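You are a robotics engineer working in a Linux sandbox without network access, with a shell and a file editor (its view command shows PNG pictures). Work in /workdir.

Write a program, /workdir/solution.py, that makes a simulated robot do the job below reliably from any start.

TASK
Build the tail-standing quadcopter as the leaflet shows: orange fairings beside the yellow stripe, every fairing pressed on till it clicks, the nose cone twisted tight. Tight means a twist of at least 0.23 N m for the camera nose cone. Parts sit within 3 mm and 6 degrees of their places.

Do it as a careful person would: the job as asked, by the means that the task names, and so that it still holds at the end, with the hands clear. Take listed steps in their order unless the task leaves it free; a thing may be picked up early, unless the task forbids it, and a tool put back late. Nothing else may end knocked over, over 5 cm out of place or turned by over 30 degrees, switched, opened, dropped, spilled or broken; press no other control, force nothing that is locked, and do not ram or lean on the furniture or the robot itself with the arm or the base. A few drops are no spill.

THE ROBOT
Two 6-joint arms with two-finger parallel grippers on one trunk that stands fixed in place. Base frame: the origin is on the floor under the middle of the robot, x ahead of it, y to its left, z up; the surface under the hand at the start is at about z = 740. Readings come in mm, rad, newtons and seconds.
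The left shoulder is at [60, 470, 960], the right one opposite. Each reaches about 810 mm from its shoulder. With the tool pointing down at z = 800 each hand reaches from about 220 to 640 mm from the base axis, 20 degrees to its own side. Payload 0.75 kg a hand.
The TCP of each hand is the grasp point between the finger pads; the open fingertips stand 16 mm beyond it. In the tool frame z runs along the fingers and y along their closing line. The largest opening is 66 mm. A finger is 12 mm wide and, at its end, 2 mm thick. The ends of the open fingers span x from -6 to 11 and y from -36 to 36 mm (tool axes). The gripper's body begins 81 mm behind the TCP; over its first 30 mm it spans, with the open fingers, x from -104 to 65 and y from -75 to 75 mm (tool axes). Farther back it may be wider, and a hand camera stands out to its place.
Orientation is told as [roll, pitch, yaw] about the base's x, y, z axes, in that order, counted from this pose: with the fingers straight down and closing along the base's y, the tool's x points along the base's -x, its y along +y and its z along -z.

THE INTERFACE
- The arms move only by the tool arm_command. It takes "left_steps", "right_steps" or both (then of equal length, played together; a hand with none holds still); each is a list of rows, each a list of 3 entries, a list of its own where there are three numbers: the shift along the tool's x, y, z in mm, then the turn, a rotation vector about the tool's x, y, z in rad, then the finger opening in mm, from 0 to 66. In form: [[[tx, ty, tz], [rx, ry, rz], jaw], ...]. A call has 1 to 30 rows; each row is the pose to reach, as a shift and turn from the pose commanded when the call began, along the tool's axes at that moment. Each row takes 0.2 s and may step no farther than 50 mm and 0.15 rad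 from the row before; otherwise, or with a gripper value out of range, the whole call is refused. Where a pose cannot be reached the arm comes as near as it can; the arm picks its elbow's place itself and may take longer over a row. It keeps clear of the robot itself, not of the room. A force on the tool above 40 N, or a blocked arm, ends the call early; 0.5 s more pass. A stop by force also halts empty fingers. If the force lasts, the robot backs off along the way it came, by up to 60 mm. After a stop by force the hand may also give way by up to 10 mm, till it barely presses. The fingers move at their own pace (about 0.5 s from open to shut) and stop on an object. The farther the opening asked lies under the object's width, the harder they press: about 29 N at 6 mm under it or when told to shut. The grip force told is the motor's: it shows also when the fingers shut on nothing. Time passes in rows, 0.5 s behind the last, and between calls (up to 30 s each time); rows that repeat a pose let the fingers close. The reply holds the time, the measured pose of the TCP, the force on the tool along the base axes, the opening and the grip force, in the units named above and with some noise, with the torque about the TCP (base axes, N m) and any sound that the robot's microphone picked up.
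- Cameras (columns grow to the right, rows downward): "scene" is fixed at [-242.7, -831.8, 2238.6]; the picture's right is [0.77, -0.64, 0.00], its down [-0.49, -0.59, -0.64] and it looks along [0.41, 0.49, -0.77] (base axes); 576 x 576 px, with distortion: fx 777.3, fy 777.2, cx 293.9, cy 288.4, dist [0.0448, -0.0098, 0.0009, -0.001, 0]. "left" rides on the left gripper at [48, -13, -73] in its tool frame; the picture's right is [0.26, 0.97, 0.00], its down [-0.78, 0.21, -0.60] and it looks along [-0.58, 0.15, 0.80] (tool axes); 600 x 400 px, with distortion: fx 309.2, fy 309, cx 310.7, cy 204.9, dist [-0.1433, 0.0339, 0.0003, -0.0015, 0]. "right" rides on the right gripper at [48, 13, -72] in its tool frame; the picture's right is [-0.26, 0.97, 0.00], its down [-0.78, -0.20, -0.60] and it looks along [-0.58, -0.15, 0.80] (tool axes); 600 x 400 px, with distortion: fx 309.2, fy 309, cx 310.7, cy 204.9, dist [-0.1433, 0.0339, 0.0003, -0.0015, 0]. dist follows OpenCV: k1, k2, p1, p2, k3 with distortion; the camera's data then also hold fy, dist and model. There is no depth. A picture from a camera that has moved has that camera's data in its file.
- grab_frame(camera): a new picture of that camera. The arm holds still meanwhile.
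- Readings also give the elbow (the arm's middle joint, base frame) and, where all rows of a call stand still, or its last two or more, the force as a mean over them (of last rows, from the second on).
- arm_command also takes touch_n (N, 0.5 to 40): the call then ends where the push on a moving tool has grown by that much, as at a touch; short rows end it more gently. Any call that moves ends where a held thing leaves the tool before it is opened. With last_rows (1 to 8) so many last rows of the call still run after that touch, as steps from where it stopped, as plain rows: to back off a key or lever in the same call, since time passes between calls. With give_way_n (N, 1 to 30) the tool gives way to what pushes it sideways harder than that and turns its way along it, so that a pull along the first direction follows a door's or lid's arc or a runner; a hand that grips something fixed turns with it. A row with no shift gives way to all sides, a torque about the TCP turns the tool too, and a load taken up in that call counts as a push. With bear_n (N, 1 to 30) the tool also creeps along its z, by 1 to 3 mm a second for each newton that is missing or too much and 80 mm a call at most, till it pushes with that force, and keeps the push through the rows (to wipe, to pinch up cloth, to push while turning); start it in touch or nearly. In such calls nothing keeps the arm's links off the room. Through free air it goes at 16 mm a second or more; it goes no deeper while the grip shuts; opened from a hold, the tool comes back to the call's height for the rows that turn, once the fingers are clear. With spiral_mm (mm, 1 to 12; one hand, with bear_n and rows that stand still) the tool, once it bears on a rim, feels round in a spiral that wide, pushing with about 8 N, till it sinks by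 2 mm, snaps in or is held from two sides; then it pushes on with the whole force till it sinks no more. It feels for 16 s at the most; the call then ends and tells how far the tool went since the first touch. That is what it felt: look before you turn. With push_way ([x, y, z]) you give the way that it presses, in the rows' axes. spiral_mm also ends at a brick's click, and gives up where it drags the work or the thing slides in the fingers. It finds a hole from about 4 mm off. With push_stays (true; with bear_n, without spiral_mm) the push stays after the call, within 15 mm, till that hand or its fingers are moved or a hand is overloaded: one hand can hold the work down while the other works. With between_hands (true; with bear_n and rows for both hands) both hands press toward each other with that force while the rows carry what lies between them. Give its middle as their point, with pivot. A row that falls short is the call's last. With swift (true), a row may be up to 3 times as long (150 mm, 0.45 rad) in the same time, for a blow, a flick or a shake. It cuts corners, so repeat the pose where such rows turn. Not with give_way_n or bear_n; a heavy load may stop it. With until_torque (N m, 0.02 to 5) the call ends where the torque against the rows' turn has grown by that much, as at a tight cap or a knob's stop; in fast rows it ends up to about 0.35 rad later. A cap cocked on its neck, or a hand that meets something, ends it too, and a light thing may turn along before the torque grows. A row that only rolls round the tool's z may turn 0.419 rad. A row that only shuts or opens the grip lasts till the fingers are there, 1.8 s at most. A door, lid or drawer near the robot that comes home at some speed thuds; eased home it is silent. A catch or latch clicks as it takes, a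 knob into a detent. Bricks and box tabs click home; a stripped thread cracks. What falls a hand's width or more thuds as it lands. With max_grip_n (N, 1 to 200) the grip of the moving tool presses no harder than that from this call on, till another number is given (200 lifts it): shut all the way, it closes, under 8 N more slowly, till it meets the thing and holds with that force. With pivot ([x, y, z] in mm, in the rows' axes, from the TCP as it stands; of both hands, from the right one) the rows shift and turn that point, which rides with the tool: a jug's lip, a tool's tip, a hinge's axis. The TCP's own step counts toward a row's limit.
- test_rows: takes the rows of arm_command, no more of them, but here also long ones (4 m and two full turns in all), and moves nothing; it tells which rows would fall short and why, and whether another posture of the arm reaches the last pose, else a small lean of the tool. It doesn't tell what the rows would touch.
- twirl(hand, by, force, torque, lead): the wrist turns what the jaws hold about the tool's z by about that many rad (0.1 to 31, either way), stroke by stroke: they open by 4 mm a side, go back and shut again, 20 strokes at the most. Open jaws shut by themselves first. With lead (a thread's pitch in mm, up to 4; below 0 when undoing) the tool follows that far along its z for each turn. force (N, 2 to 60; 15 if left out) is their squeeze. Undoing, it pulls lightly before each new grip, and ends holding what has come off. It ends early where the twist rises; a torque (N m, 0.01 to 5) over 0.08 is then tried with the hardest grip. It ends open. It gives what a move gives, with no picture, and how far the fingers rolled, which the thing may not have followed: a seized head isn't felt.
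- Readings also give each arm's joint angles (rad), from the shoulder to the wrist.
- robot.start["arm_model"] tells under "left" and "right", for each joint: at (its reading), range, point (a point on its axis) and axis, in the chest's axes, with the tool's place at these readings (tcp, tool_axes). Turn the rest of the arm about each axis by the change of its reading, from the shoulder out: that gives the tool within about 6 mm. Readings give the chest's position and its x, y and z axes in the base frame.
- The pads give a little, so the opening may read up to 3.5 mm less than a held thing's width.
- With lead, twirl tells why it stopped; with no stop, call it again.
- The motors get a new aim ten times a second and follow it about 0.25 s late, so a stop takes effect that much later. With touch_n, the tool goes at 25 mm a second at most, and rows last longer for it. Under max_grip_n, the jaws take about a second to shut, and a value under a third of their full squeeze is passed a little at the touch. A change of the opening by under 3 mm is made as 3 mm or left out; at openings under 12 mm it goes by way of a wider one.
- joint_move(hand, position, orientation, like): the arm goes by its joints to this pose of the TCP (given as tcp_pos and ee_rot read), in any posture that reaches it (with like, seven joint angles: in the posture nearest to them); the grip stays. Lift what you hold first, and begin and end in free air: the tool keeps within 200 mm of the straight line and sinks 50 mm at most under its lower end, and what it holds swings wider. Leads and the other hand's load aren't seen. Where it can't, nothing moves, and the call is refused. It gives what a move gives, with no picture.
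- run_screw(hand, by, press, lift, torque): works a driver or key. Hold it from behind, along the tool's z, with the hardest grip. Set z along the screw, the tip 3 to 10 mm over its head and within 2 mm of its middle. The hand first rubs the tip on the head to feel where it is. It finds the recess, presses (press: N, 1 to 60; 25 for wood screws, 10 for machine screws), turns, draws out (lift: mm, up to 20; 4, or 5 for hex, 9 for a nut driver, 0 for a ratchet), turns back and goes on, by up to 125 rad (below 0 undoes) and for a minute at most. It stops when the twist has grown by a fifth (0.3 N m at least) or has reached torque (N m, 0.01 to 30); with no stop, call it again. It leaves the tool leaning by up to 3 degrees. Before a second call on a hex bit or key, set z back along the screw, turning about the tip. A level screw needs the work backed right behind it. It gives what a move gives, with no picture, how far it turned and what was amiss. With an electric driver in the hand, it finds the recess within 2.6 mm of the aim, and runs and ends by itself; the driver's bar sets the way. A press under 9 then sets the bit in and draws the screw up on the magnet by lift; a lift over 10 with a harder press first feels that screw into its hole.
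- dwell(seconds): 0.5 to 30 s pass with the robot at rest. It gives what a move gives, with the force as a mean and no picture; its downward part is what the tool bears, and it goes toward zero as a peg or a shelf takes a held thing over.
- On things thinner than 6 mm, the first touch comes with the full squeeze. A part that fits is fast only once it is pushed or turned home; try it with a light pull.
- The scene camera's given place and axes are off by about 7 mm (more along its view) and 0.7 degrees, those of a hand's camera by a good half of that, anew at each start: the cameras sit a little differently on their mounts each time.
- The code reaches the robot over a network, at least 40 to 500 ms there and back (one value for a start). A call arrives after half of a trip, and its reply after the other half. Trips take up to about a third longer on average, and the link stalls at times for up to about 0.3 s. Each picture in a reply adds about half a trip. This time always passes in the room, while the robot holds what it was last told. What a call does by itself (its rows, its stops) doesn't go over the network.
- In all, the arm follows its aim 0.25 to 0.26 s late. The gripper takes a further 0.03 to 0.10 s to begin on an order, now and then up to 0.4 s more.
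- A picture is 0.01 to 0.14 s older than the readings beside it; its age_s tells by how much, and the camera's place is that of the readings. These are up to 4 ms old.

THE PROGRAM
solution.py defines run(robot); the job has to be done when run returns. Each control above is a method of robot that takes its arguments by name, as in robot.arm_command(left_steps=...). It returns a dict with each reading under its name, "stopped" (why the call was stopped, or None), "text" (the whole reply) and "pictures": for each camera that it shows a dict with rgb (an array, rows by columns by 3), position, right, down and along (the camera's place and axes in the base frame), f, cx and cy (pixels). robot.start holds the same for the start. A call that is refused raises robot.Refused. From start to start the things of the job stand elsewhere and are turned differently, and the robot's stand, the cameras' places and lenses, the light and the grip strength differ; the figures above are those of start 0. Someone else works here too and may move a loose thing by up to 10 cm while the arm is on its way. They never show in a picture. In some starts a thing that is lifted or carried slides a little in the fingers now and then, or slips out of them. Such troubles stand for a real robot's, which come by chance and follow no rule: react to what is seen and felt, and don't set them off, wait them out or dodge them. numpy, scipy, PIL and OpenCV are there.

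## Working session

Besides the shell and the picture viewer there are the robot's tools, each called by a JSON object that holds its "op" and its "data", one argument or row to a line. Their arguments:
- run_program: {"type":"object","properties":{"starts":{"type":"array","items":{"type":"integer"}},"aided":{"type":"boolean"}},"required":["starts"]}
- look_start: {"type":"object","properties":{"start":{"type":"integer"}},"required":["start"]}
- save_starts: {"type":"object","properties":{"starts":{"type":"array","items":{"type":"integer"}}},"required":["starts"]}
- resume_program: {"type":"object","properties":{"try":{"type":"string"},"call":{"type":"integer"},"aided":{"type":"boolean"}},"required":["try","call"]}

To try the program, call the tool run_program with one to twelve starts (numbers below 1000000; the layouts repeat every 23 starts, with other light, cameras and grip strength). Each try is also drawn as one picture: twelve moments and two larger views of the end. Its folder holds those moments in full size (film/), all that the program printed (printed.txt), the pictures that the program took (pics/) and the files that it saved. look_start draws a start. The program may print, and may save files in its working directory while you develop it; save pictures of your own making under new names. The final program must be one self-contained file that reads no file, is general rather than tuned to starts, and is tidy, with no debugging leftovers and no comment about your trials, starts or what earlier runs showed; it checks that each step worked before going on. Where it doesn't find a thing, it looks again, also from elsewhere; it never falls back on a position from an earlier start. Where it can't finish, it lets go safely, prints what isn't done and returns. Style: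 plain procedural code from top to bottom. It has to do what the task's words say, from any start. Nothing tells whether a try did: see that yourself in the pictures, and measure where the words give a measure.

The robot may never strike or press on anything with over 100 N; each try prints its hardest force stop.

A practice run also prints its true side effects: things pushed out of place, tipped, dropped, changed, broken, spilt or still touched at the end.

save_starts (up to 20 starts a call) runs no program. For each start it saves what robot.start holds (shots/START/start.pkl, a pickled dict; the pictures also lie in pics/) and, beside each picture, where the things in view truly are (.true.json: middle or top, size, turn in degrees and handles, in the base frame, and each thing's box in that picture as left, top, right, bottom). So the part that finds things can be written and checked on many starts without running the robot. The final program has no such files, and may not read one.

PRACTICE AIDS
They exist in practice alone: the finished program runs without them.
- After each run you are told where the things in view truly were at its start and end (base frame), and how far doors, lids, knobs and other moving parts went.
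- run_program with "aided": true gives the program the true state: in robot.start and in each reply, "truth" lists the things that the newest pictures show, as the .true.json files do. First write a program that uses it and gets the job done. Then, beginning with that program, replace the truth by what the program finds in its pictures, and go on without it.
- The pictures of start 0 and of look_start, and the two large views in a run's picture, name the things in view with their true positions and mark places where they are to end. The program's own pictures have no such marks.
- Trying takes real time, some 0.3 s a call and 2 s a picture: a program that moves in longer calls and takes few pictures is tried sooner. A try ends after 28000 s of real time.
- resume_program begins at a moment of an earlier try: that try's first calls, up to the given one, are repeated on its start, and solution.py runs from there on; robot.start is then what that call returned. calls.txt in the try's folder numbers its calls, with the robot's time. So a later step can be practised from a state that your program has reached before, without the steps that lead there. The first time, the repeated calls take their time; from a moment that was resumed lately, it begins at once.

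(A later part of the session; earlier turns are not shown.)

```bash
cd /workdir && cat src/plan.py
```

```text
# ---------------------------------------------------------------- where parts go, and how a hand gets them there

TIP = np.array([3.3, 0, 13])
LOOK_BACK = 95.0
LEANS, WING_LEANS = (12, 24, 33, 40, 46, 51, 56, 62, 68), (0, 10, 20, 30, 38, 45, 51, 56, 61, 66)
RIGHTING_LEANS, SHIFTING_LEANS = (44, 50, 56, 62), (75, 90, 105, 120, 135)


def pinch(point, headings, leans, width, openings, cost=0.0, use='standing', short=0.0, rolls=None):
    """Grasps with the fingertips at a point of a part, or short of it; T is the tool's pose in the part's frame.

    width is what the jaws then read, and openings are the roomy and the tight one to come with.
    A grasp is of use for a 'standing' or a 'lying' part, or is a 'makeshift' that only gets a standing one into the open."""
    angles = itertools.product(headings, np.radians(leans), np.radians(rolls or ((0, 180) if use == 'lying' else (0,))))
    return [dict(T=pose(point - R @ (TIP + [0, 0, short]), R), point=np.array(point, float), width=width, openings=openings,
                 cost=cost, use=use) for R in itertools.starmap(leaning, angles)]


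CONE_HEADINGS = np.arange(24) * np.pi / 12
FAIRING_GRASPS = (pinch((0, 0, 14), [0], LEANS, 33.6, (48, 41)) + pinch((0, 0, 23), [0], LEANS, 33.6, (48, 41), 1)
                  + pinch((0, 0, 24), [0, np.pi / 48], range(33, 46, 3), 33.6, (46, 40), 3, 'makeshift', rolls=(-35, -25, 25, 35))
                  + pinch((0, 0, 15), [0], RIGHTING_LEANS + SHIFTING_LEANS, 33.6, (52, 44), use='lying'))
GRASPS = dict(
    wing=(pinch((24, 0, 26), [0, np.pi], WING_LEANS, 11.4, (32, 21)) + pinch((20, 0, 37), [0, np.pi], WING_LEANS, 11.4, (32, 21), 0.4)
          + pinch((26.9, 3, 24), [-QUARTER_TURN], RIGHTING_LEANS + (75, 90), 52.5, (66, 62), use='lying')
          + pinch((26.9, -3, 24), [QUARTER_TURN], RIGHTING_LEANS + (75, 90), 52.5, (66, 62), use='lying')),
    motor=(pinch((0, 0, 13), [0], LEANS, 12.3, (24, 20))
           + pinch((0, 0, 13), [0], RIGHTING_LEANS + (68,), 12.3, (36, 24), use='lying', rolls=(0,))
           + pinch((0, 0, 13), [0], RIGHTING_LEANS, 12.3, (36, 24), 6, 'lying', rolls=(180,))
           + pinch((0, 0, -11), [0], SHIFTING_LEANS, 20.5, (42, 32), use='lying')),
    orange=FAIRING_GRASPS,
    white=FAIRING_GRASPS,
    battery=(pinch((0, 0, 58), [0], LEANS, 26.8, (46, 39)) + pinch((0, 0, 66), [0], LEANS, 26.8, (46, 39), 1)
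             + pinch((0, 0, 58), [-0.3, 0.3], LEANS, 26.8, (46, 39), 3, 'makeshift')
             + pinch((0, 0, 66), [-0.3, 0.3], LEANS, 26.8, (46, 39), 4, 'makeshift')
             + pinch((0, 0, 45), [0], RIGHTING_LEANS + SHIFTING_LEANS, 26.8, (46, 39), use='lying')),
    cone=(pinch((0, 0, 22), CONE_HEADINGS, LEANS, 54.5, (66, 62)) + pinch((0, 0, 33), CONE_HEADINGS, LEANS, 54.5, (66, 62), 1)
          + pinch((0, 0, 43), CONE_HEADINGS, LEANS, 53.5, (66, 62), 3, 'makeshift')
          + pinch((0, 0, 43), CONE_HEADINGS, LEANS[-4:], 52.0, (66, 62), 5, 'makeshift', short=7)
          + pinch((0, 0, 26), [np.pi], RIGHTING_LEANS + (68,) + SHIFTING_LEANS, 54.5, (66, 62), use='lying')))
# The point of each part that leads into its seat.
FEET = dict(dict.fromkeys(GRASPS, (0, 0, 0)), wing=(2.1, 0, 0), motor=(0, 0, MOTOR_FOOT))
# For each sort of seat, in mm above a part's place there: where its foot meets the rim, how far down it must
# come to be surely in, and how far down it must be led before it may be let go.
SEATS = dict(slot=(71, 58, 50), ring=(22.4, 18, 13), stand=(22.4, 18, 10), cap=(FLANGE_TOP, 2.8, 0), bay=(56, 52, 25), nose=(6, 4.4, 3),
             table=(0, 0, 0))
# And the height at which it may be moved sideways over the seat and what stands up from that.
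CLEAR_HEIGHTS = dict(slot=83, ring=40, stand=40, cap=27, bay=68, nose=34, table=15)
BEARERS = dict(ring='slot', cap='ring')


def table_seat(T):
    return 'table', tuple(T.flat)


def seat_pose(seat):
    """Where a part ends in a seat."""
    sort, k = seat
    if sort == 'table':
        return np.reshape(k, (4, 4))
    if sort == 'stand':
        return bearer_of(seat)['T'] @ pose((STAND_SEATS[k], 0, STAND_HEIGHT))
    if sort == 'ring':
        return levelled(bearer_of(seat)['T'] @ pose((RING_PLACE, 0, RING_HEIGHT)))
    if sort == 'cap':
        return levelled(bearer_of(seat)['T'])
    if sort == 'slot':
        return world['fuselage'] @ pose(R=Rz(DIAGONALS[k])) @ pose((RAIL_PLACE, 0, SLOT_FLOOR))
    if sort == 'bay':
        return world['fuselage'] @ pose((0, 0, BAY_FLOOR), Rz(DIAGONALS[0]))
    return world['fuselage'] @ pose((0, 0, SHOULDER_RING), Rz(QUARTER_TURN))


def steps():
    """The leaflet's steps as (kind, seat); within each step the seats far from the robot come first."""
    far_first = sorted(range(4), key=lambda k: -(Rz(world['stripe'] + DIAGONALS[k])[:2, 0] @ [1, 0.1]))
    return ([('wing', ('slot', k)) for k in far_first] + [('motor', ('ring', k)) for k in far_first]
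            + [('orange' if np.cos(DIAGONALS[k]) < 0 else 'white', ('cap', k)) for k in far_first]
            + [('battery', ('bay', 0)), ('cone', ('nose', 0))])


def bearer_of(seat):
    """The thing that a seat is part of, unless that is the fuselage or the table."""
    if seat[0] == 'stand':
        return next(iter(things_of('stand')), None)
    return thing_at(BEARERS[seat[0]], seat[1]) if seat[0] in BEARERS else None


def seat_exists(seat):
    return bearer_of(seat) is not None or seat[0] not in ('stand', *BEARERS)


def vacant_seats(kind):
    """The seats for a kind of part that exist by now and are empty."""
    seats = [('stand', k) for k in range(4) if kind == 'motor']
    seats += [seat for part, seat in steps() if part == kind] if world['ready'] else []
    return [seat for seat in seats if seat_exists(seat) and not thing_at(*seat)]


def holds_for(kind, use, leans=None):
    """Holds (hand, number of the grasp) of one use, if wanted only those that lean within a range of degrees."""
    low, high = leans or (0, 180)
    return [(hand, number) for hand in HANDS for number, grasp in enumerate(GRASPS[kind])
            if grasp['use'] == use and low - 1 < np.degrees(np.arccos(-grasp['T'][2, 2])) < high + 1]


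def backed(T, distance):
    """A tool pose drawn back along the fingers; a hand that leans far over its camera is righted a little on the way."""
    lean = np.arccos(np.clip(-T[2, 2], -1, 1)) * (T[2, 0] < 0)
    return T @ pose((0, 0, -distance), Ry(0.45 * max(lean - 0.45, 0) * distance / LOOK_BACK))


def strain(q):
    """How awkward a posture is: nearly stretched, with a straight wrist, or much twisted."""
    beyond = np.maximum([0.75 - q[2], 0.55 - q[4], q[4] - 1.9, abs(q[3]) - 1.1, abs(q[5]) - 1.5], 0)
    return ((beyond / [0.22, 0.22, 0.2, 1.0, 1.0]) ** 2).sum()


def crowding(hand, q, opening, solids, slack=0.0):
    """How tight the room around the hand is; endless where it might touch."""
    balls = balls_of(hand, q, opening)
    room = (np.minimum(gaps(balls, solids), balls[:, 2] - balls[:, 3] - world['jig'][2, 3] + 0.2 * MARGINS) + slack + world['slack']) / MARGINS
    fingers = 2 * len(FINGER_BALLS)
    lack = np.maximum([1 - room[:fingers].min(), 1 - room[fingers:].min()], 0)
    return np.inf if lack.max() > 0.75 else 4 * (lack ** 2).sum()


def station_cost(hand, tool, rise, opening, width, solids, limit=np.inf, slack=0.0):
    """The cost of opening and shutting the fingers at a tool pose that the hand reaches along them or from rise mm above."""
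    reach = 602.0 + 0.7 * min(slack + world['slack'], 2)
    q = joints_for(hand, tool, reach)
    over = None if q is None else joints_for(hand, raised(tool, rise), reach + 0.5)
    if over is None:
        return np.inf
    cost = max(strain(q), strain(over)) + 0.7 * (1 + tool[2, 2]) + 6 * tool[2, 1] ** 2
    if cost < limit:
        cost += max(crowding(hand, q, jaws, solids, slack) for jaws in (opening, width))
    for distance in (25, 55, LOOK_BACK):
        q = joints_for(hand, backed(tool, distance), reach) if cost < limit else None
        if q is None:
            return np.inf
        cost += 0.3 * crowding(hand, q, opening, solids, slack)
    return cost


def best_station(hand, kind, T, grasp, rise, solids, tight, slack=0.0):
    """The best way to have a part at T in this grasp: its cost, the turn of the part about its axis, and the jaws' opening."""
    spins = np.arange(0, FULL - 0.01, KINDS[kind]['period'] or np.pi / 24)
    tools = T @ np.array([pose(R=Rz(spin)) for spin in spins]) @ grasp['T']
    spans = np.linalg.norm(tools[:, :3, 3] - HAND_LENGTH * tools[:, :3, 2] - arms[hand]['shoulder'], axis=1)
    best = np.inf, 0.0, 66
    for k in np.argsort(spans):
        if spans[k] < 620 and tools[k, 2, 2] < -0.3 and abs(tools[k, 2, 1]) < 0.42:
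            for opening, extra in zip(grasp['openings'], (0, tight)):
                if extra < best[0]:
                    cost = station_cost(hand, tools[k], rise, opening, grasp['width'], solids, best[0] - extra, slack)
                    best = min(best, (cost + extra, spins[k], opening))
    return best


def stations(kind, T, rise, holds, solids, tight=1.0):
    """The best station for each of the holds that will do for a part at T."""
    found = {}
    for hand, number in holds:
        if np.linalg.norm(T[:3, 3] - arms[hand]['shoulder']) < 850:
            cost, spin, opening = best_station(hand, kind, T, GRASPS[kind][number], rise + 10, solids, tight)
            if cost < np.inf:
                found[hand, number] = cost + GRASPS[kind][number]['cost'], spin, opening
    return found


def placings(kind, seat, holds, solids, tight=1.0):
    """The stations for letting a part go in a seat."""
    free = SEATS[seat[0]][2]
    return stations(kind, raised(seat_pose(seat), free), CLEAR_HEIGHTS[seat[0]] - 10 - free, holds, solids, tight)


def depth_of(thing):
    """How far a part must rise to be out of its seat."""
    return max(SEATS[thing['seat'][0]][0] - gap(thing['T'], seat_pose(thing['seat']))[2], 0) if thing['seat'] else 0


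def least_cost(options):
    return min(options.values(), default=(np.inf,))[0]


def surroundings(*left_out, more=()):
    return solids_of(bodies_but(*left_out) + [(TRUNK, pose())] + list(more))


def pickings(thing, solids):
    """The stations for picking a part up; holds that failed on it cost more."""
    kind, found = thing['kind'], {}
    for use in ('lying',) if is_lying(thing['T']) else ('standing', 'makeshift'):
        if least_cost(found) > 3:
            found.update(stations(kind, thing['T'], depth_of(thing), holds_for(kind, use), solids))
    return {hold: (cost + 0.5 * len(thing['misses']) + thing['misses'].count(hold), *rest) for hold, (cost, *rest) in found.items()}


def stopovers(kind, rest, solids):
    """Free seats in which a part may wait, upright or in another rest, each with a cost for nearness to other things."""
    if kind == 'motor' and rest is None:
        return [(seat, 0.0) for seat in vacant_seats(kind)]
    period = KINDS[kind]['period'] if rest is None else FULL
    found = []
    for x, y in itertools.product(range(295, 600, 55), range(-480, 481, 60)):
        for yaw in np.arange(0, period - 0.01, np.pi / 6) if period else [0.0]:
            T = pose((x, y, world['jig'][2, 3]), Rz(yaw)) @ (pose() if rest is None else rest)
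            room = gaps(balls_in(KINDS[kind]['shape'], T), solids, 70.0).min()
            if room > 22:
                found.append((table_seat(T), ((70 - room) / 45) ** 2))
    return found


def cheapest(options, count):
    """The cheapest few holds of each hand."""
    ranked = sorted(options, key=options.get)
    return [hold for hand in HANDS for hold in [hold for hold in ranked if hold[0] == hand][:count]]


def move_of(cost, thing, hold, station, seat):
    grasp = GRASPS[thing['kind']][hold[1]]
    grasp = dict(grasp, T=pose(R=Rz(station[1])) @ grasp['T'])
    return dict(cost=cost, thing=thing, hold=hold, hand=hold[0], grasp=grasp, opening=station[2], seat=seat)


def cheapest_move(moves):
    return min(filter(None, moves), key=lambda move: move['cost'], default=None)


def plan_stopover(thing, picking, onward, rest=None, future=()):
    """The best move to a stopover from which one of the onward holds, each with its further cost, can take the part."""
    kind, solids, later = thing['kind'], surroundings(thing), surroundings(thing, more=future)
    first, best = cheapest(picking, 4), None
    for stop, nearness in sorted(stopovers(kind, rest, later) if picking else [], key=lambda entry: entry[1]):
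        limit = best['cost'] - 0.1 - least_cost(picking) - nearness if best else np.inf
        holds = [hold for hold in onward if onward[hold] < limit]
        taking = stations(kind, seat_pose(stop), SEATS[stop[0]][0], holds, later)
        further = min((cost + onward[hold] for hold, (cost, _, _) in taking.items()), default=np.inf)
        if further < limit and np.abs(gap(seat_pose(stop), thing['T']) / [20, 20, 20, 0.2, 0.2, 0.2]).max() > 1:
            putting = placings(kind, stop, first, solids)
            best = cheapest_move([best] + [move_of(picking[hold][0] + cost + nearness + further, thing, hold, picking[hold], stop)
                                           for hold, (cost, _, _) in putting.items()])
    return best


def plan_move(things, seat, placing):
    """The next move that brings one of the standing things toward the seat: straight there, or to a stopover first."""
    picks = [(thing, pickings(thing, surroundings(thing))) for thing in things]
    best = cheapest_move(move_of(station[0] + placing[hold][0], thing, hold, station, seat)
                         for thing, picking in picks for hold, station in picking.items() if hold in placing)
    thing, picking = min(picks, key=lambda pick: least_cost(pick[1]))
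    if least_cost(picking) + least_cost(placing) + 2.5 < (best['cost'] if best else np.inf):
        detour = plan_stopover(thing, picking, {hold: placing[hold][0] + 2.5 for hold in cheapest(placing, 3)})
        best = cheapest_move([best, detour and detour['seat'] != seat and detour])
    return best


def finished_shapes():
    """The wings and fairings as they will stand on the fuselage."""
    wings = [seat_pose(('slot', k)) for k in range(4)]
    return [(WING, T) for T in wings] + [(FAIRING, T @ pose((RING_PLACE, 0, RING_HEIGHT))) for T in wings]


def loose_parts():
    return [thing for thing in things_of(*GRASPS) if thing['seat'] is None]


def plan_opening(thing, picking):
    """A move that stands a part up in the open or, if it lies awkwardly for that, lays it down better."""
    kind, future = thing['kind'], finished_shapes()
    easy = [hold for hold in holds_for(kind, 'standing', (30, 33)) if GRASPS[kind][hold[1]]['cost'] == 0]
    easy = dict.fromkeys(easy[::len(easy) // 8 + 1], 0.0)
    if not is_lying(thing['T']):
        return plan_stopover(thing, picking, easy, None, future)
    righting = holds_for(kind, 'lying', (0, 68))
    move = plan_stopover(thing, {hold: picking[hold] for hold in righting if hold in picking}, easy, None, future)
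    if move is None or move['cost'] > 7:
        flattest = max(KINDS[kind]['rests'], key=lambda rest: rest[2, :2] @ thing['T'][2, :2] - abs(rest[2, 2]))
        move = cheapest_move([move, plan_stopover(thing, picking, dict.fromkeys(holds_for(kind, 'lying', (56, 56)), 4.0), flattest, future)])
    return move


def plan_clearing(thing):
    """A move that sets a part in the open or, where no hand gets at it, the neighbour that is most in the way."""
    picking = pickings(thing, surroundings(thing))
    moves = [plan_opening(thing, picking)]
    if moves[0] is None or least_cost(picking) > 4:
        neighbours = [near for near in loose_parts() if near is not thing and np.linalg.norm((near['T'] - thing['T'])[:3, 3]) < 170]
        gains = [(least_cost(pickings(thing, surroundings(thing, near))), np.linalg.norm((near['T'] - thing['T'])[:3, 3]), k)
                 for k, near in enumerate(neighbours)]
        for cost, _, k in sorted(gains):
            if moves[0] is None or cost < least_cost(picking) - 2:
                move = plan_opening(neighbours[k], pickings(neighbours[k], surroundings(neighbours[k])))
                if move:
                    return move
    return moves[0]


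def shut_in_part():
    """A part that can hardly be picked up once the wings stand on the fuselage, the one that is easiest now."""
    costs = []
    for thing in loose_parts():
        if thing['kind'] != 'wing':
            later = least_cost(pickings(thing, surroundings(thing, more=finished_shapes())))
            now = least_cost(pickings(thing, surroundings(thing))) if later > 2.5 else later
            if later == np.inf or later > now + 1.5:
                costs.append((now, thing))
    return min(costs, key=lambda entry: entry[0], default=(0, None))[1]


# ---------------------------------------------------------------- travelling

def moving_balls(hand, q):
    """Spheres for the arm and for what it holds."""
    arm = arms[hand]
    balls = balls_of(hand, q, max(arm['jaw'], arm['width']))
    held = arm['held']
    return np.vstack([balls, balls_in(KINDS[held['kind']]['shape'], tool_at(hand, q) @ held['grip'])]) if held else balls


def ascent(hand, q, floor):
    """Joint vectors that lead up from q till the hand and its load are above the floor."""
    balls, T = moving_balls(hand, q), tool_at(hand, q)
    height = floor - (balls[:, 2] - balls[:, 3]).min()
    return straight(hand, T, within_reach(hand, raised(T, height), 600.0), 25.0) if height > 3 else []


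def travel(hand, goal):
    """Go up, across and down to a joint vector, no higher than is needed to pass over everything."""
    arm, table = arms[hand], world['jig'][2, 3]
    solids = surroundings(arm['held'])
    apart = balls_of(other(hand), arms[other(hand)]['q'], 66)
    best = 0.0, None
    for floor in (100, 165, 220, 290):
        up, down = ascent(hand, arm['q'], table + floor), ascent(hand, goal, table + floor)
        if up is None or down is None:
            continue
        first, last = ([arm['q']] + up)[-1], ([goal] + down)[-1]
        across = np.linspace(first, last, int(np.abs(last - first).max() / 0.04) + 2)
        room = min([30.0] + [5 * gaps(moving_balls(hand, q), solids).min() for q in up + down])
        for k, q in enumerate(across):
            balls = moving_balls(hand, q)
            spare = min(gaps(balls, solids).min(), (balls[:, 2] - balls[:, 3]).min() - table - 70,
                        (cdist(balls[:, :3], apart[:, :3]) - balls[:, 3:] - apart[:, 3]).min())
            room = min(room, spare * (2 if k in (0, len(across) - 1) else 1))
        if room > best[0]:
            best = room, up + [first, last] + down[::-1] + [goal]
        if room > 20:
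            break
    note('travel', floor, best[0])
    return best[1] is not None and drive(hand, best[1], 35.0 if arm['held'] else 45.0)


def rest_posture(hand, eye):
    """A posture beside the table in which the arm hides least of it from the eye."""
    rays = unit(table_grid(50) - eye)

    def shade(q):
        balls = balls_of(hand, q, 66)
        return (np.linalg.norm(np.cross(rays[:, None], balls[:, :3] - eye), axis=2) < balls[:, 3] + 15).any(1).sum() + abs(q[0])

    side = np.sign(arms[hand]['shoulder'][1])
    return min((np.array([side * swing, tilt, 2.15, 0, 1.3, 0]) for swing in (0.3, 0.6, 0.9, 1.2) for tilt in (-0.75, -0.45)), key=shade)


def park(hand):
    return np.abs(arms[hand]['q'] - arms[hand]['rest']).max() < 0.1 or travel(hand, arms[hand]['rest'])
```

```bash
cd /workdir && awk '$1>=290 && $1<=560' runs/036_start101/notes.txt | cut -c1-170 | grep -v "travel\|CP" | head -190
```

```text
290 seated wing (slot,2) [0.4 -0.10 0.4 -0.00] 0.67 0.98 0.68
290 fitted (slot,2) True True [0.4 -0.10 0.4 0.00 0.00 -0.00]
291 MOVE motor left (ring,0) 0.34 40.00 [345.8 -88.4 777.1]
294 seated motor (stand,0) [0.17 -0.5 -0.4 0.00] 0.72 1.00 0.34
296 seated motor (stand,0) [0.3 0.3 -0.4 -0.00] 0.58 1.00 0.34
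298 hover 1 [0.5 0.7 -0.9]
299 gripped motor left 12.60 24.20
301 held motor [0.8 -0.3 -0.09 0.01 0.00 0.00] 0.63 98.67
303 held motor [-0.02 -0.04 0.01 -0.00 -0.00 0.00] 0.58 90.35
303 seated wing (slot,0) [0.6 0.10 -0.13 0.02] 0.60 0.84 0.90
313 hover 8 [-0.7 -0.8 1.1]
315 held motor [-0.16 0.13 0.10 0.00 -0.00 -0.00] 0.57 89.09
315 seated wing (slot,0) [0.8 0.04 -0.4 0.05] 0.57 0.83 0.80
315 probe (ring,0) 0 [-1.4 -3.9 24.2] [-1.5 1.4 5.6]
320 hover 3 [-0.19 -0.02 -1.8]
322 held motor [-0.07 -0.06 0.05 -0.01 0.00 -0.00] 0.61 76.47
322 seated wing (slot,0) [0.6 0.06 -0.4 0.04] 0.68 0.90 0.62
322 probe (ring,0) 0 [-0.25 -0.04 17.6] [2.9 -0.7 4.0]
322 ring off 2.98
324 held motor [-0.08 0.01 -0.18 0.00 0.02 0.00] 0.68 63.99
324 ring off 4.22
326 held motor [-0.6 0.20 0.02 0.02 0.04 0.00] 0.62 59.24
326 ring off 4.38
328 held motor [-0.6 0.4 -0.03 0.02 0.04 0.00] 0.57 54.20
328 ring off 4.72
330 held motor [-0.5 0.3 -0.01 0.01 0.03 0.00] 0.64 62.59
330 ring off 4.79
332 held motor [-0.4 0.14 -0.09 0.01 0.03 0.00] 0.60 60.43
332 ring off 4.74
333 !! stopped in row 3 (left hand): the force on the tool passed its limit at 40 N (the readings are from after the  
333 release (ring,0) [0.8 0.9 11.2]
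338 seated motor (ring,0) [2.6 -1.5 11.8 0.00] 0.51 0.80 0.68
338 fitted (ring,0) True False [2.6 -1.5 11.8 0.00 0.00 0.00]
339 MOVE motor left (ring,0) 0.41 40.00 [585.3 69.0 828.7]
341 seated motor (ring,0) [2.8 -2.1 11.5 0.00] 0.46 0.79 0.67
343 seated motor (ring,0) [2.3 -2.0 11.2 -0.00] 0.37 0.78 0.67
345 hover 1 [-0.14 -0.6 -0.8]
346 gripped motor left 12.60 23.90
348 held motor [0.8 0.7 -0.4 0.08 -0.06 0.00] 0.61 105.73
350 held motor [-0.04 -0.01 -0.07 0.00 -0.00 0.00] 0.62 107.69
350 seated wing (slot,0) [1.2 0.3 0.09 0.07] 0.59 0.78 0.89
354 hover 2 [-0.3 0.3 -0.3]
356 held motor [0.15 0.09 0.08 -0.00 -0.00 0.00] 0.67 92.02
356 seated wing (slot,0) [0.9 0.7 0.15 0.08] 0.65 0.90 0.57
356 probe (ring,0) 0 [-0.15 0.4 15.9] [-4.9 2.8 3.6]
356 ring off 6.79
358 held motor [-0.02 0.04 -0.01 0.00 -0.00 0.00] 0.65 69.27
358 ring off 6.41
360 held motor [-0.00 -0.01 0.00 -0.00 0.00 -0.00] 0.64 68.86
360 ring off 3.97
362 held motor [0.3 0.4 0.00 0.03 -0.02 0.00] 0.64 69.34
362 ring off 3.69
364 held motor [0.8 1.1 0.22 0.06 -0.04 0.00] 0.60 63.85
364 ring off 4.34
366 held motor [0.23 0.4 0.03 0.03 -0.01 0.00] 0.58 62.87
366 ring off 4.36
368 held motor [0.3 0.4 -0.00 0.02 -0.01 0.00] 0.58 60.65
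368 release (ring,0) [0.5 0.5 10.9]
372 seated motor (ring,0) [1.2 -1.6 12.7 0.00] 0.53 0.79 0.71
372 fitted (ring,0) True False [1.2 -1.6 12.7 0.00 0.00 0.00]
373 MOVE motor left (ring,0) 0.36 40.00 [584.5 69.2 830.1]
375 seated motor (ring,0) [1.8 -2.1 11.8 0.00] 0.55 0.79 0.68
377 seated motor (ring,0) [1.8 -2.3 11.5 -0.00] 0.43 0.78 0.67
379 hover 1 [0.3 -0.3 -0.9]
380 gripped motor left 12.60 24.10
382 held motor [1.0 1.1 -0.6 0.07 -0.04 0.00] 0.59 102.12
384 held motor [0.02 0.04 -0.02 -0.00 -0.00 0.00] 0.60 103.77
384 seated wing (slot,0) [1.2 0.5 1.1 0.08] 0.64 0.79 0.88
394 hover 8 [-0.5 0.3 0.4]
396 held motor [0.14 0.01 0.05 -0.01 -0.01 0.00] 0.65 87.91
396 seated wing (slot,0) [0.8 0.5 -0.19 0.08] 0.64 0.99 0.57
396 probe (ring,0) 0 [-0.13 0.4 16.2] [-6.3 3.3 2.6]
396 ring off 6.50
398 held motor [0.08 0.14 0.00 0.01 -0.00 0.00] 0.65 70.18
398 ring off 5.51
400 held motor [-0.01 -0.00 -0.01 -0.00 -0.00 0.00] 0.65 70.38
400 ring off 3.74
402 held motor [0.04 0.09 -0.02 0.01 -0.01 0.00] 0.65 71.44
402 ring off 3.60
404 held motor [1.0 1.4 0.23 0.09 -0.06 0.00] 0.63 77.06
404 ring off 4.04
406 held motor [0.4 0.7 0.04 0.05 -0.02 0.00] 0.64 80.80
406 ring off 4.23
408 held motor [0.20 0.5 0.03 0.03 -0.01 0.00] 0.63 79.71
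408 release (ring,0) [0.7 0.8 12.9]
412 seated motor (ring,0) [2.0 -1.6 12.2 0.00] 0.51 0.77 0.69
412 fitted (ring,0) True False [2.0 -1.6 12.2 0.00 0.00 0.00]
413 MOVE motor left (ring,0) 0.44 40.00 [585.3 69.0 829.1]
415 seated motor (ring,0) [2.0 -2.3 11.6 -0.00] 0.53 0.80 0.68
417 seated motor (ring,0) [2.0 -2.5 11.2 -0.00] 0.40 0.78 0.67
421 hover 3 [-0.6 0.7 -0.5]
422 gripped motor left 12.60 23.90
424 held motor [0.8 0.8 -0.4 0.08 -0.06 0.00] 0.59 100.34
426 held motor [0.04 0.12 0.01 0.00 -0.00 -0.00] 0.62 105.53
426 seated wing (slot,0) [1.0 0.6 0.4 0.06] 0.61 0.81 0.89
432 hover 4 [0.3 -0.4 0.3]
434 held motor [-0.00 -0.07 -0.04 -0.00 -0.00 0.00] 0.64 85.43
434 seated wing (slot,0) [0.5 0.5 0.22 0.05] 0.67 0.86 0.59
434 probe (ring,0) 0 [0.4 0.4 15.5] [-4.7 3.2 2.4]
434 ring off 4.74
436 held motor [0.11 0.11 0.01 0.00 -0.00 0.00] 0.59 62.29
436 ring off 5.38
438 held motor [0.19 0.20 0.03 0.01 -0.01 0.00] 0.57 60.65
438 ring off 3.59
440 held motor [1.0 1.2 0.19 0.07 -0.06 0.00] 0.56 58.29
440 ring off 4.60
442 held motor [0.4 0.5 0.06 0.03 -0.02 0.00] 0.57 60.53
442 ring off 4.64
444 held motor [0.3 0.4 0.02 0.02 -0.01 0.00] 0.54 55.58
444 ring off 4.48
446 held motor [0.3 0.5 -0.02 0.03 -0.01 0.00] 0.55 58.89
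446 release (ring,0) [0.9 1.1 11.7]
450 seated motor (ring,0) [2.8 -1.5 12.4 0.00] 0.50 0.79 0.69
450 fitted (ring,0) True False [2.8 -1.5 12.4 0.00 0.00 0.00]
451 MOVE motor left (ring,0) 0.42 40.00 [585.6 69.1 829.7]
453 seated motor (ring,0) [2.3 -1.7 11.4 0.00] 0.50 0.81 0.67
455 seated motor (ring,0) [2.2 -2.0 11.7 -0.00] 0.40 0.79 0.68
461 hover 5 [-1.5 1.7 -2.6]
462 gripped motor left 12.40 24.90
464 held motor [0.6 0.19 -2.4 0.07 -0.07 -0.00] 0.61 99.76
466 held motor [-0.10 0.04 -0.05 0.01 0.00 -0.00] 0.61 101.39
466 seated wing (slot,0) [0.5 0.01 0.5 0.06] 0.65 0.82 0.90
472 hover 4 [-0.13 0.10 0.6]
475 held motor [-0.07 0.00 -0.09 0.00 -0.00 -0.00] 0.53 68.57
475 seated wing (slot,0) [0.5 0.5 0.3 0.06] 0.70 0.81 0.67
475 probe (ring,0) 0 [-0.5 -0.15 16.2] [2.1 -0.10 4.5]
475 ring off 4.38
477 held motor [0.24 0.21 0.01 0.01 -0.01 -0.00] 0.54 52.81
477 ring off 5.80
479 held motor [0.03 0.09 0.05 0.00 0.00 -0.00] 0.55 54.07
479 ring off 4.24
481 held motor [0.8 0.9 0.19 0.06 -0.05 0.00] 0.49 48.63
481 ring off 4.47
483 held motor [0.4 0.5 -0.02 0.03 -0.03 0.00] 0.52 52.02
483 ring off 4.49
485 held motor [0.4 0.6 -0.02 0.03 -0.02 0.00] 0.49 48.98
485 ring off 4.83
487 held motor [0.14 0.3 -0.02 0.02 -0.00 0.00] 0.49 47.95
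487 release (ring,0) [0.3 0.4 10.7]
491 seated motor (ring,0) [1.1 -0.13 13.6 -0.00] 0.46 0.79 0.73
491 fitted (ring,0) True False [1.1 -0.13 13.6 0.00 0.00 -0.00]
492 MOVE motor left (ring,0) 0.31 33.00 [584.1 70.5 831.0]
494 seated motor (ring,0) [1.4 -0.9 13.5 0.00] 0.51 0.87 0.73
496 seated motor (ring,0) [1.2 -0.4 12.4 -0.00] 0.42 0.81 0.69
499 hover 2 [0.9 -0.17 -0.9]
500 gripped motor left 12.60 24.20
502 held motor [-0.4 -0.4 -1.5 0.09 -0.06 0.00] 0.59 95.14
504 held motor [-0.23 0.11 -0.07 0.01 0.02 0.00] 0.60 98.22
504 seated wing (slot,0) [0.3 0.8 0.07 0.04] 0.64 0.84 0.91
511 hover 5 [0.21 0.23 0.3]
513 held motor [0.01 -0.4 -0.21 -0.00 -0.01 0.00] 0.56 72.17
513 seated wing (slot,0) [0.3 0.4 0.14 0.05] 0.67 0.95 0.62
513 probe (ring,0) 0 [0.17 0.14 15.3] [-1.2 1.0 3.3]
513 ring off 4.28
515 held motor [0.15 0.10 -0.16 0.01 -0.01 0.00] 0.61 61.34
515 ring off 4.63
517 held motor [0.5 0.6 0.12 0.03 -0.03 0.00] 0.58 58.43
517 ring off 4.62
519 held motor [0.7 1.1 0.15 0.06 -0.04 0.00] 0.56 58.74
519 ring off 4.78
521 held motor [0.16 0.6 0.08 0.03 -0.01 0.00] 0.52 55.26
521 ring off 5.00
523 held motor [0.00 0.4 0.05 0.02 0.00 0.00] 0.51 55.60
523 ring off 4.67
525 held motor [0.4 0.8 0.09 0.02 0.00 0.00] 0.52 55.19
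525 release (ring,0) [0.9 1.1 11.3]
529 seated motor (ring,0) [2.7 -1.3 12.9 0.00] 0.51 0.83 0.71
529 fitted (ring,0) True False [2.7 -1.3 12.9 0.00 0.00 0.00]
530 MOVE motor left (ring,0) 0.35 40.00 [585.3 69.4 830.1]
532 seated motor (ring,0) [3.3 -1.3 11.9 0.00] 0.55 0.82 0.68
534 seated motor (ring,0) [2.8 -1.8 11.6 -0.00] 0.39 0.77 0.68
536 hover 1 [1.1 0.8 -0.8]
537 gripped motor left 12.80 24.10
539 held motor [-0.16 0.5 -0.8 0.09 -0.04 0.00] 0.58 98.69
541 held motor [-0.08 -0.11 -0.12 0.00 -0.00 0.00] 0.59 99.43
541 seated wing (slot,0) [1.2 0.7 0.17 0.06] 0.61 0.78 0.89
547 hover 4 [-0.4 -0.5 -0.14]
550 held motor [0.14 0.02 0.03 -0.01 -0.01 -0.00] 0.60 80.04
550 seated wing (slot,0) [1.1 0.8 0.3 0.06] 0.68 0.85 0.63
550 probe (ring,0) 0 [-0.5 -0.4 14.9] [1.0 -0.6 2.6]
550 ring off 3.96
552 held motor [0.10 0.07 -0.04 0.01 -0.00 0.00] 0.55 56.99
552 ring off 3.88
554 held motor [0.07 0.05 0.01 0.00 0.00 0.00] 0.61 61.93
554 ring off 2.22
556 held motor [0.17 0.06 0.11 -0.01 -0.00 -0.00] 0.59 58.85
556 ring off 0.21
556 release (ring,0) [-0.3 -0.24 9.1]
560 seated motor (ring,0) [-1.9 0.8 -0.3 0.3] 0.59 0.99 0.34
560 fitted (ring,0) True True [-1.9 0.8 -0.3 -0.00 0.00 0.3]
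```

```bash
cd /workdir; cat q15.py; cat src/parts.py
```

```text
from dv import *
run,hand=sys.argv[1:3]; C=calls(run); L=load(run)
for a,b in zip(map(int,sys.argv[3::2]),map(int,sys.argv[4::2])):
    e=max([e for e in L if e['n']<=a],key=lambda e:e['n']); use(e); world.update(copy.deepcopy(e['after'])[0]); arms.update(copy.deepcopy(e['after'])[1])
    t=arms[hand]['held']; foot=foot_of(hand)
    seat=min(vacant_seats(t['kind']),key=lambda s:np.linalg.norm(seat_pose(s)[:2,3]-foot[:2])); print(seat,seat_pose(seat)[:3,3],'tool z',tool_pose(hand)[:3,2])
    for c in C:
        if a<=c['n']<=b and c['name']!='grab_frame':
            take_readings(c['r']); T=tool_pose(hand)@t['grip']
            print(c['n'],c['name'][:3],foot_offset(hand,seat),'tilt',T[:2,2],'F',np.array(c['r'][hand+'_wrist_force']),'w',c['r'][hand+'_gripper_width'],'aim-q',(c['aim'][hand]-arms[hand]['q'])*100)


# ---------------------------------------------------------------- the parts, in mm

FUSELAGE_TOP, SHOULDER_RING, SLOT_FLOOR, BAY_FLOOR, RAIL_PLACE = 137.0, 131.0, 66.0, 81.0, 17.88
RING_PLACE, RING_HEIGHT, FLANGE_TOP, MOTOR_FOOT = 72.1, 11.9, 5.37, -22.4
STAND_HEIGHT, STAND_SEATS = 38.0, (-81, -27, 27, 81)
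DIAGONALS = np.pi / 4 + np.arange(4) * np.pi / 2
LENS = pose((-19.9, 0, 62.35), Ry(-1.19))


def fuselage_shape():
    """The origin is on the table under its axis and the stripe faces -x."""
    shape = new_shape()
    add_hull(shape, [(26 * np.cos(a), 26 * np.sin(a), z) for a in np.arange(8) * np.pi / 4 for z in (6, 66)])
    add_lathe(shape, [(27.9, 66.2), (27.9, SHOULDER_RING)])
    add_lathe(shape, [(24.63, SHOULDER_RING), (24.63, FUSELAGE_TOP)])
    neck, head = 2.85, 5.89
    mouth, flank = np.sqrt(24.63 ** 2 - neck ** 2), np.sqrt(27.9 ** 2 - neck ** 2)
    half_slot = [(mouth, neck), (22.43, neck), (22.43, head), (17.6, head)]
    for angle in DIAGONALS:
        T = pose(R=Rz(angle))
        add_lines(shape, [(x, y, FUSELAGE_TOP) for x, y in half_slot] + [(x, -y, FUSELAGE_TOP) for x, y in half_slot[::-1]], T, step=1.2)
        add_lines(shape, [(14.05, -14.05, FUSELAGE_TOP), (14.05, 14.05, FUSELAGE_TOP)], T)
        for side in (-1, 1):
            add_lines(shape, [(flank, neck * side, SHOULDER_RING), (flank, neck * side, SLOT_FLOOR + 1)], T)
        for radius, z in ((24.63, FUSELAGE_TOP), (27.9, SHOULDER_RING)):
            add_arc(shape, radius, z, T, np.arcsin(neck / radius), np.pi / 2 - np.arcsin(neck / radius))
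    add_lines(shape, [(-27.44, y, z) for y, z in ((-6.44, 71.1), (6.44, 71.1), (6.44, 126.6), (-6.44, 126.6))], closed=True)
    return shape


def jig_shape():
    """The fuselage with the plate and the posts around it."""
    shape = fuselage_shape()
    add_arc(shape, 106.95, 6.1, step=4)
    add_hull(shape, [(106 * np.cos(a), 106 * np.sin(a), z) for a in np.arange(20) * np.pi / 10 for z in (0, 6)])
    for angle in DIAGONALS:
        for side in (-1, 1):
            add_box(shape, (84.23, 95.67), sorted((13.04 * side, 18.52 * side)), (6.1, 65.5), pose(R=Rz(angle)), 2.5, foot=False)
        add_arc(shape, 1.48, 8.1, pose(Rz(angle - np.pi / 4) @ [91.85, 0, 0]))
    return shape


def wing_shape():
    """The origin is under the back of the rail and x runs toward the ring."""
    shape = new_shape()
    head, neck, height = 5.58, 2.63, 64.0
    half_rail = [(10.63, neck), (4.26, neck), (4.26, head), (0, head)]
    add_lines(shape, [(x, y, height) for x, y in half_rail] + [(x, -y, height) for x, y in half_rail[::-1]], step=1.2)
    for x, y in itertools.product((0, 4.26), (-head, head)):
        add_lines(shape, [(x, y, 4), (x, y, height)])
    toe = [(x, y, 0) for x in (0.85, 3.4) for y in (-3.35, 3.35)]
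    add_lines(shape, [(0, -head, 4), toe[0], toe[1], (0, head, 4)], step=1.2)
    add_hull(shape, toe + list(itertools.product((0, 4.26), (-head, head), (4, height))))
    add_hull(shape, list(itertools.product((4.26, 10.63), (-neck, neck), (0, height))))
    a = np.arange(128) * np.pi / 64
    up, across = np.cos(a), np.sin(a) * (1 - 0.06 * np.cos(a) + 0.46 * np.cos(a) ** 2)
    root = np.c_[10.63 + 0 * a, 6.41 * across, 32.2 * (1 + up)]
    tip = np.c_[53.82 + 0 * a, 6.0 * across, 17.3 * (1 + up)]
    add_loft(shape, root, tip)
    add_lines(shape, root[::2], closed=True, step=9)
    add_lines(shape, tip[::3], closed=True, step=9)
    T = pose((RING_PLACE, 0, 0))
    add_lathe(shape, [(17.48, 0), (17.48, RING_HEIGHT)], T)
    for radius, z in ((17.48, 0), (17.48, RING_HEIGHT), (11.77, RING_HEIGHT)):
        add_arc(shape, radius, z, T)
    return shape


def bullet_shape(radius, bore, shoulder, height):
    shape = new_shape()
    a = np.linspace(0, np.pi / 2, 14)[:-1]
    add_lathe(shape, [(radius, 0)] + list(zip(radius * np.cos(a) ** 1.1, shoulder + (height - shoulder) * np.sin(a))) + [(0.01, height)])
    add_arc(shape, radius, 0)
    add_arc(shape, bore, 0)
    return shape


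def cone_shape():
    """The lens looks toward -x."""
    shape = bullet_shape(27.7, 25.1, 30.7, 76.1)
    add_arc(shape, 7.72, 0, LENS)
    add_arc(shape, 4.73, 0, LENS)
    add_lathe(shape, [(7.72, -4), (7.72, 0)], LENS)
    return shape


def battery_shape():
    shape = new_shape()
    add_box(shape, (-13.65, 13.65), (-13.65, 13.65), (0, 73.6))
    add_lines(shape, [(-13.65, -13.65, 6.2), (13.65, -13.65, 6.2), (13.65, 13.65, 6.2), (-13.65, 13.65, 6.2)], closed=True)
    return shape


def motor_shape():
    """The origin is in the plane on which the flange rests."""
    shape = new_shape()
    add_lathe(shape, [(14.2, 0), (14.2, 4.57), (13.4, FLANGE_TOP)])
    add_lathe(shape, [(6.98, FLANGE_TOP), (6.98, 17.0), (6.18, 17.8)])
    for radius, z in ((14.2, 0), (14.2, 4.57), (6.98, FLANGE_TOP), (6.98, 17.0)):
        add_arc(shape, radius, z)
    add_lathe(shape, [(11.0, MOTOR_FOOT), (11.0, 0)])
    add_lathe(shape, [(2.5, -31), (2.5, MOTOR_FOOT)])
    add_arc(shape, 11.0, MOTOR_FOOT)
    add_arc(shape, 11.0, -14.06)
    return shape


def stand_shape():
    shape = new_shape()
    add_box(shape, (-109.8, 109.8), (-23.9, 23.9), (33, STAND_HEIGHT), step=3)
    for ends in ((-109.6, -102), (102, 109.6)):
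        add_box(shape, ends, (-30, 30), (0, 33), step=3)
    return shape


def leaflet_shape():
    """The origin is under the middle of the sheet's lower edge, and the sheet leans back toward x."""
    shape = new_shape()
    sheet = [(0, -210, 1), (0, 210, 1), (139, 210, 264), (139, -210, 264)]
    add_lines(shape, sheet, closed=True, step=6)
    add_hull(shape, sheet + [(x + 4, y, z - 1) for x, y, z in sheet])
    add_hull(shape, [(x, y, z) for y in (-150, 150) for x, z in ((6, 0), (193, 0), (100, 175))])
    return shape


FUSELAGE, JIG, WING = fuselage_shape(), jig_shape(), wing_shape()
FAIRING, CONE, BATTERY, MOTOR = bullet_shape(17.55, 14.7, 19.7, 42.0), cone_shape(), battery_shape(), motor_shape()
STAND, LEAFLET = stand_shape(), leaflet_shape()
```

```bash
cd /workdir && python3 q15.py 036_start101 left 315 333 356 368; python3 q15.py 036_start104 left 272 281;  grep -n "MOVE motor" runs/036_start104/notes.txt runs/036_start108/notes.txt
```

```text
('ring', 0) [583.8   69.6  816.85] tool z [ 0.11 -0.65 -0.75]
316 arm [ 2.76 -3.21 27.1 ] tilt [-0.02  0.  ] F [-4.2  2.6 -4.6] w 12.6 aim-q [-0.32 -0.17  0.1  -1.03 -0.49  0.7 ]
317 arm [-0.26 -0.48 31.67] tilt [ 0. -0.] F [18.3 -9.2 -3.2] w 12.6 aim-q [-0.03 -2.42 -2.71 -1.83 -0.96  2.95]
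318 arm [ 1.72  1.28 23.83] tilt [-0. -0.] F [ 2.4 -1.4  3.5] w 12.6 aim-q [ 0.11 -5.67 -0.7   0.58  1.69 -2.12]
319 arm [-1.57  1.01 23.9 ] tilt [ 0.01 -0.01] F [0.7 0.3 3.4] w 12.6 aim-q [-0.37 -1.16 -0.1  -1.14 -1.21  0.65]
320 arm [-0.19 -0.02 23.63] tilt [-0. -0.] F [ 2.9 -1.5  3.5] w 12.6 aim-q [-0.44 -1.37 -0.22 -0.77 -0.01  0.25]
321 arm [ 0.14 -0.34 17.57] tilt [ 0. -0.] F [ 2.9 -0.7  4. ] w 12.6 aim-q [-0.48 -2.36 -0.49 -0.26  0.51 -0.69]
323 arm [-0.44  0.17 12.07] tilt [ 0.01 -0.01] F [-17.3  11.4   2.3] w 12.6 aim-q [-0.56 -2.68  1.13 -1.15 -1.46  0.44]
325 arm [ 0.36 -0.94 11.35] tilt [ 0.01 -0.01] F [-20.3  12.6   2.5] w 12.6 aim-q [-0.63 -2.6   0.9  -1.26 -1.93  0.91]
327 arm [ 1.06 -2.05 11.1 ] tilt [ 0.02 -0.01] F [-22.9  14.    4.4] w 12.6 aim-q [-0.7  -2.48  0.74 -1.37 -2.56  1.09]
329 arm [ 1.77 -2.98 10.65] tilt [ 0.03 -0.01] F [-26.8  16.9   5.8] w 12.6 aim-q [-0.79 -2.44  0.7  -1.58 -3.29  1.43]
331 arm [ 2.24 -3.97 10.68] tilt [ 0.04 -0.02] F [-30.2  21.6   7.4] w 12.6 aim-q [-0.89 -2.51  1.07 -1.82 -4.48  2.01]
333 arm [ 2.35 -3.84 10.78] tilt [ 0.04 -0.02] F [13.2 -5.4  3.1] w 12.6 aim-q [-1.23 -1.79 -0.3  -1.25 -4.82  1.72]
('ring', 0) [581.81  72.02 817.33] tool z [ 0.07 -0.71 -0.7 ]
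357 arm [-0.09 -0.14 11.87] tilt [ 0.   -0.01] F [-16.6   9.    1.8] w 12.6 aim-q [-0.46 -1.99 -0.04 -1.01 -0.21  0.5 ]
359 arm [ 1.53 -1.95 11.62] tilt [ 0.   -0.01] F [-17.8   9.1   2.1] w 12.6 aim-q [-0.45 -1.83 -0.37 -1.05 -0.12  0.58]
361 arm [ 2.38 -2.88 11.27] tilt [ 0.01 -0.01] F [-21.1  12.7   4.1] w 12.6 aim-q [-0.61 -1.89 -0.25 -1.21 -1.02  0.83]
363 arm [ 2.88 -5.04 10.9 ] tilt [ 0.02 -0.01] F [-21.3  12.7   3.8] w 12.6 aim-q [-0.49 -1.88 -0.2  -1.52 -1.49  1.5 ]
365 arm [ 3.31 -6.19 10.56] tilt [ 0.02 -0.01] F [-26.7  15.9   7.2] w 12.6 aim-q [-0.7  -2.05  0.04 -1.32 -2.71  1.06]
367 arm [ 3.6  -7.11 10.04] tilt [ 0.03 -0.01] F [-30.9  20.3   6.7] w 12.8 aim-q [-0.88 -2.06 -0.06 -1.19 -3.58  1.55]
('ring', 0) [593.3   71.42 818.66] tool z [ 0.02 -0.77 -0.64]
272 arm [ 0.17 -0.22 24.57] tilt [-0. -0.] F [-3.   0.8  2.6] w 12.4 aim-q [ 0.41 -1.11 -0.85 -0.95 -0.45  0.32]
273 arm [ 0.18  0.17 16.96] tilt [ 0. -0.] F [-1.7  0.   2.1] w 12.4 aim-q [ 0.41 -2.42 -0.98 -0.36  0.38 -0.86]
275 arm [-0.32  0.54 13.85] tilt [ 0. -0.] F [-14.3   6.    3.1] w 12.4 aim-q [ 0.35 -1.72 -0.59 -1.05 -0.51  0.58]
277 arm [ 2.42 -0.98 13.45] tilt [ 0.01 -0.  ] F [-20.    8.4   1.9] w 12.4 aim-q [ 0.3  -2.65  1.07 -1.28 -0.85  1.36]
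279 arm [ 2.4  -0.91 13.23] tilt [ 0. -0.] F [-6.3  2.5 -0.4] w 12.4 aim-q [ 0.15 -1.2  -1.81 -0.79 -0.27 -0.18]
280 arm [ 2.33 -0.88 13.34] tilt [ 0. -0.] F [-5.6  2.2 -0.3] w 24.4 aim-q [ 0.02 -2.64 -0.8  -0.79 -0.15  0.01]
281 arm [-1.27 88.94 62.12] tilt [ 0.02 -0.24] F [ 6.3 -3.2 -4.3] w 24.4 aim-q [ -7.88  16.39  -8.86 -30.56 -16.26  15.62]
runs/036_start104/notes.txt:215:252 MOVE motor left (ring,0) 1.36 56.00 [382.9 -206.7 779.0]
runs/036_start104/notes.txt:241:283 MOVE motor right (ring,3) 0.86 33.00 [472.9 -341.1 779.0]
runs/036_start104/notes.txt:267:313 MOVE motor right (ring,1) 0.90 33.00 [444.2 -296.7 778.2]
runs/036_start104/notes.txt:303:351 MOVE motor right (ring,2) 0.03 12.00 [413.8 -251.6 778.3]
runs/036_start108/notes.txt:261:252 MOVE motor left (ring,0) 0.34 40.00 [426.3 -112.1 778.2]
runs/036_start108/notes.txt:292:280 MOVE motor right (ring,3) 0.53 33.00 [441.3 -164.4 778.1]
runs/036_start108/notes.txt:331:318 MOVE motor right (ring,1) 0.57 40.00 [456.2 -216.6 777.6]
runs/036_start108/notes.txt:361:344 MOVE motor right (ring,2) 0.03 12.00 [471.6 -268.9 777.5]
```

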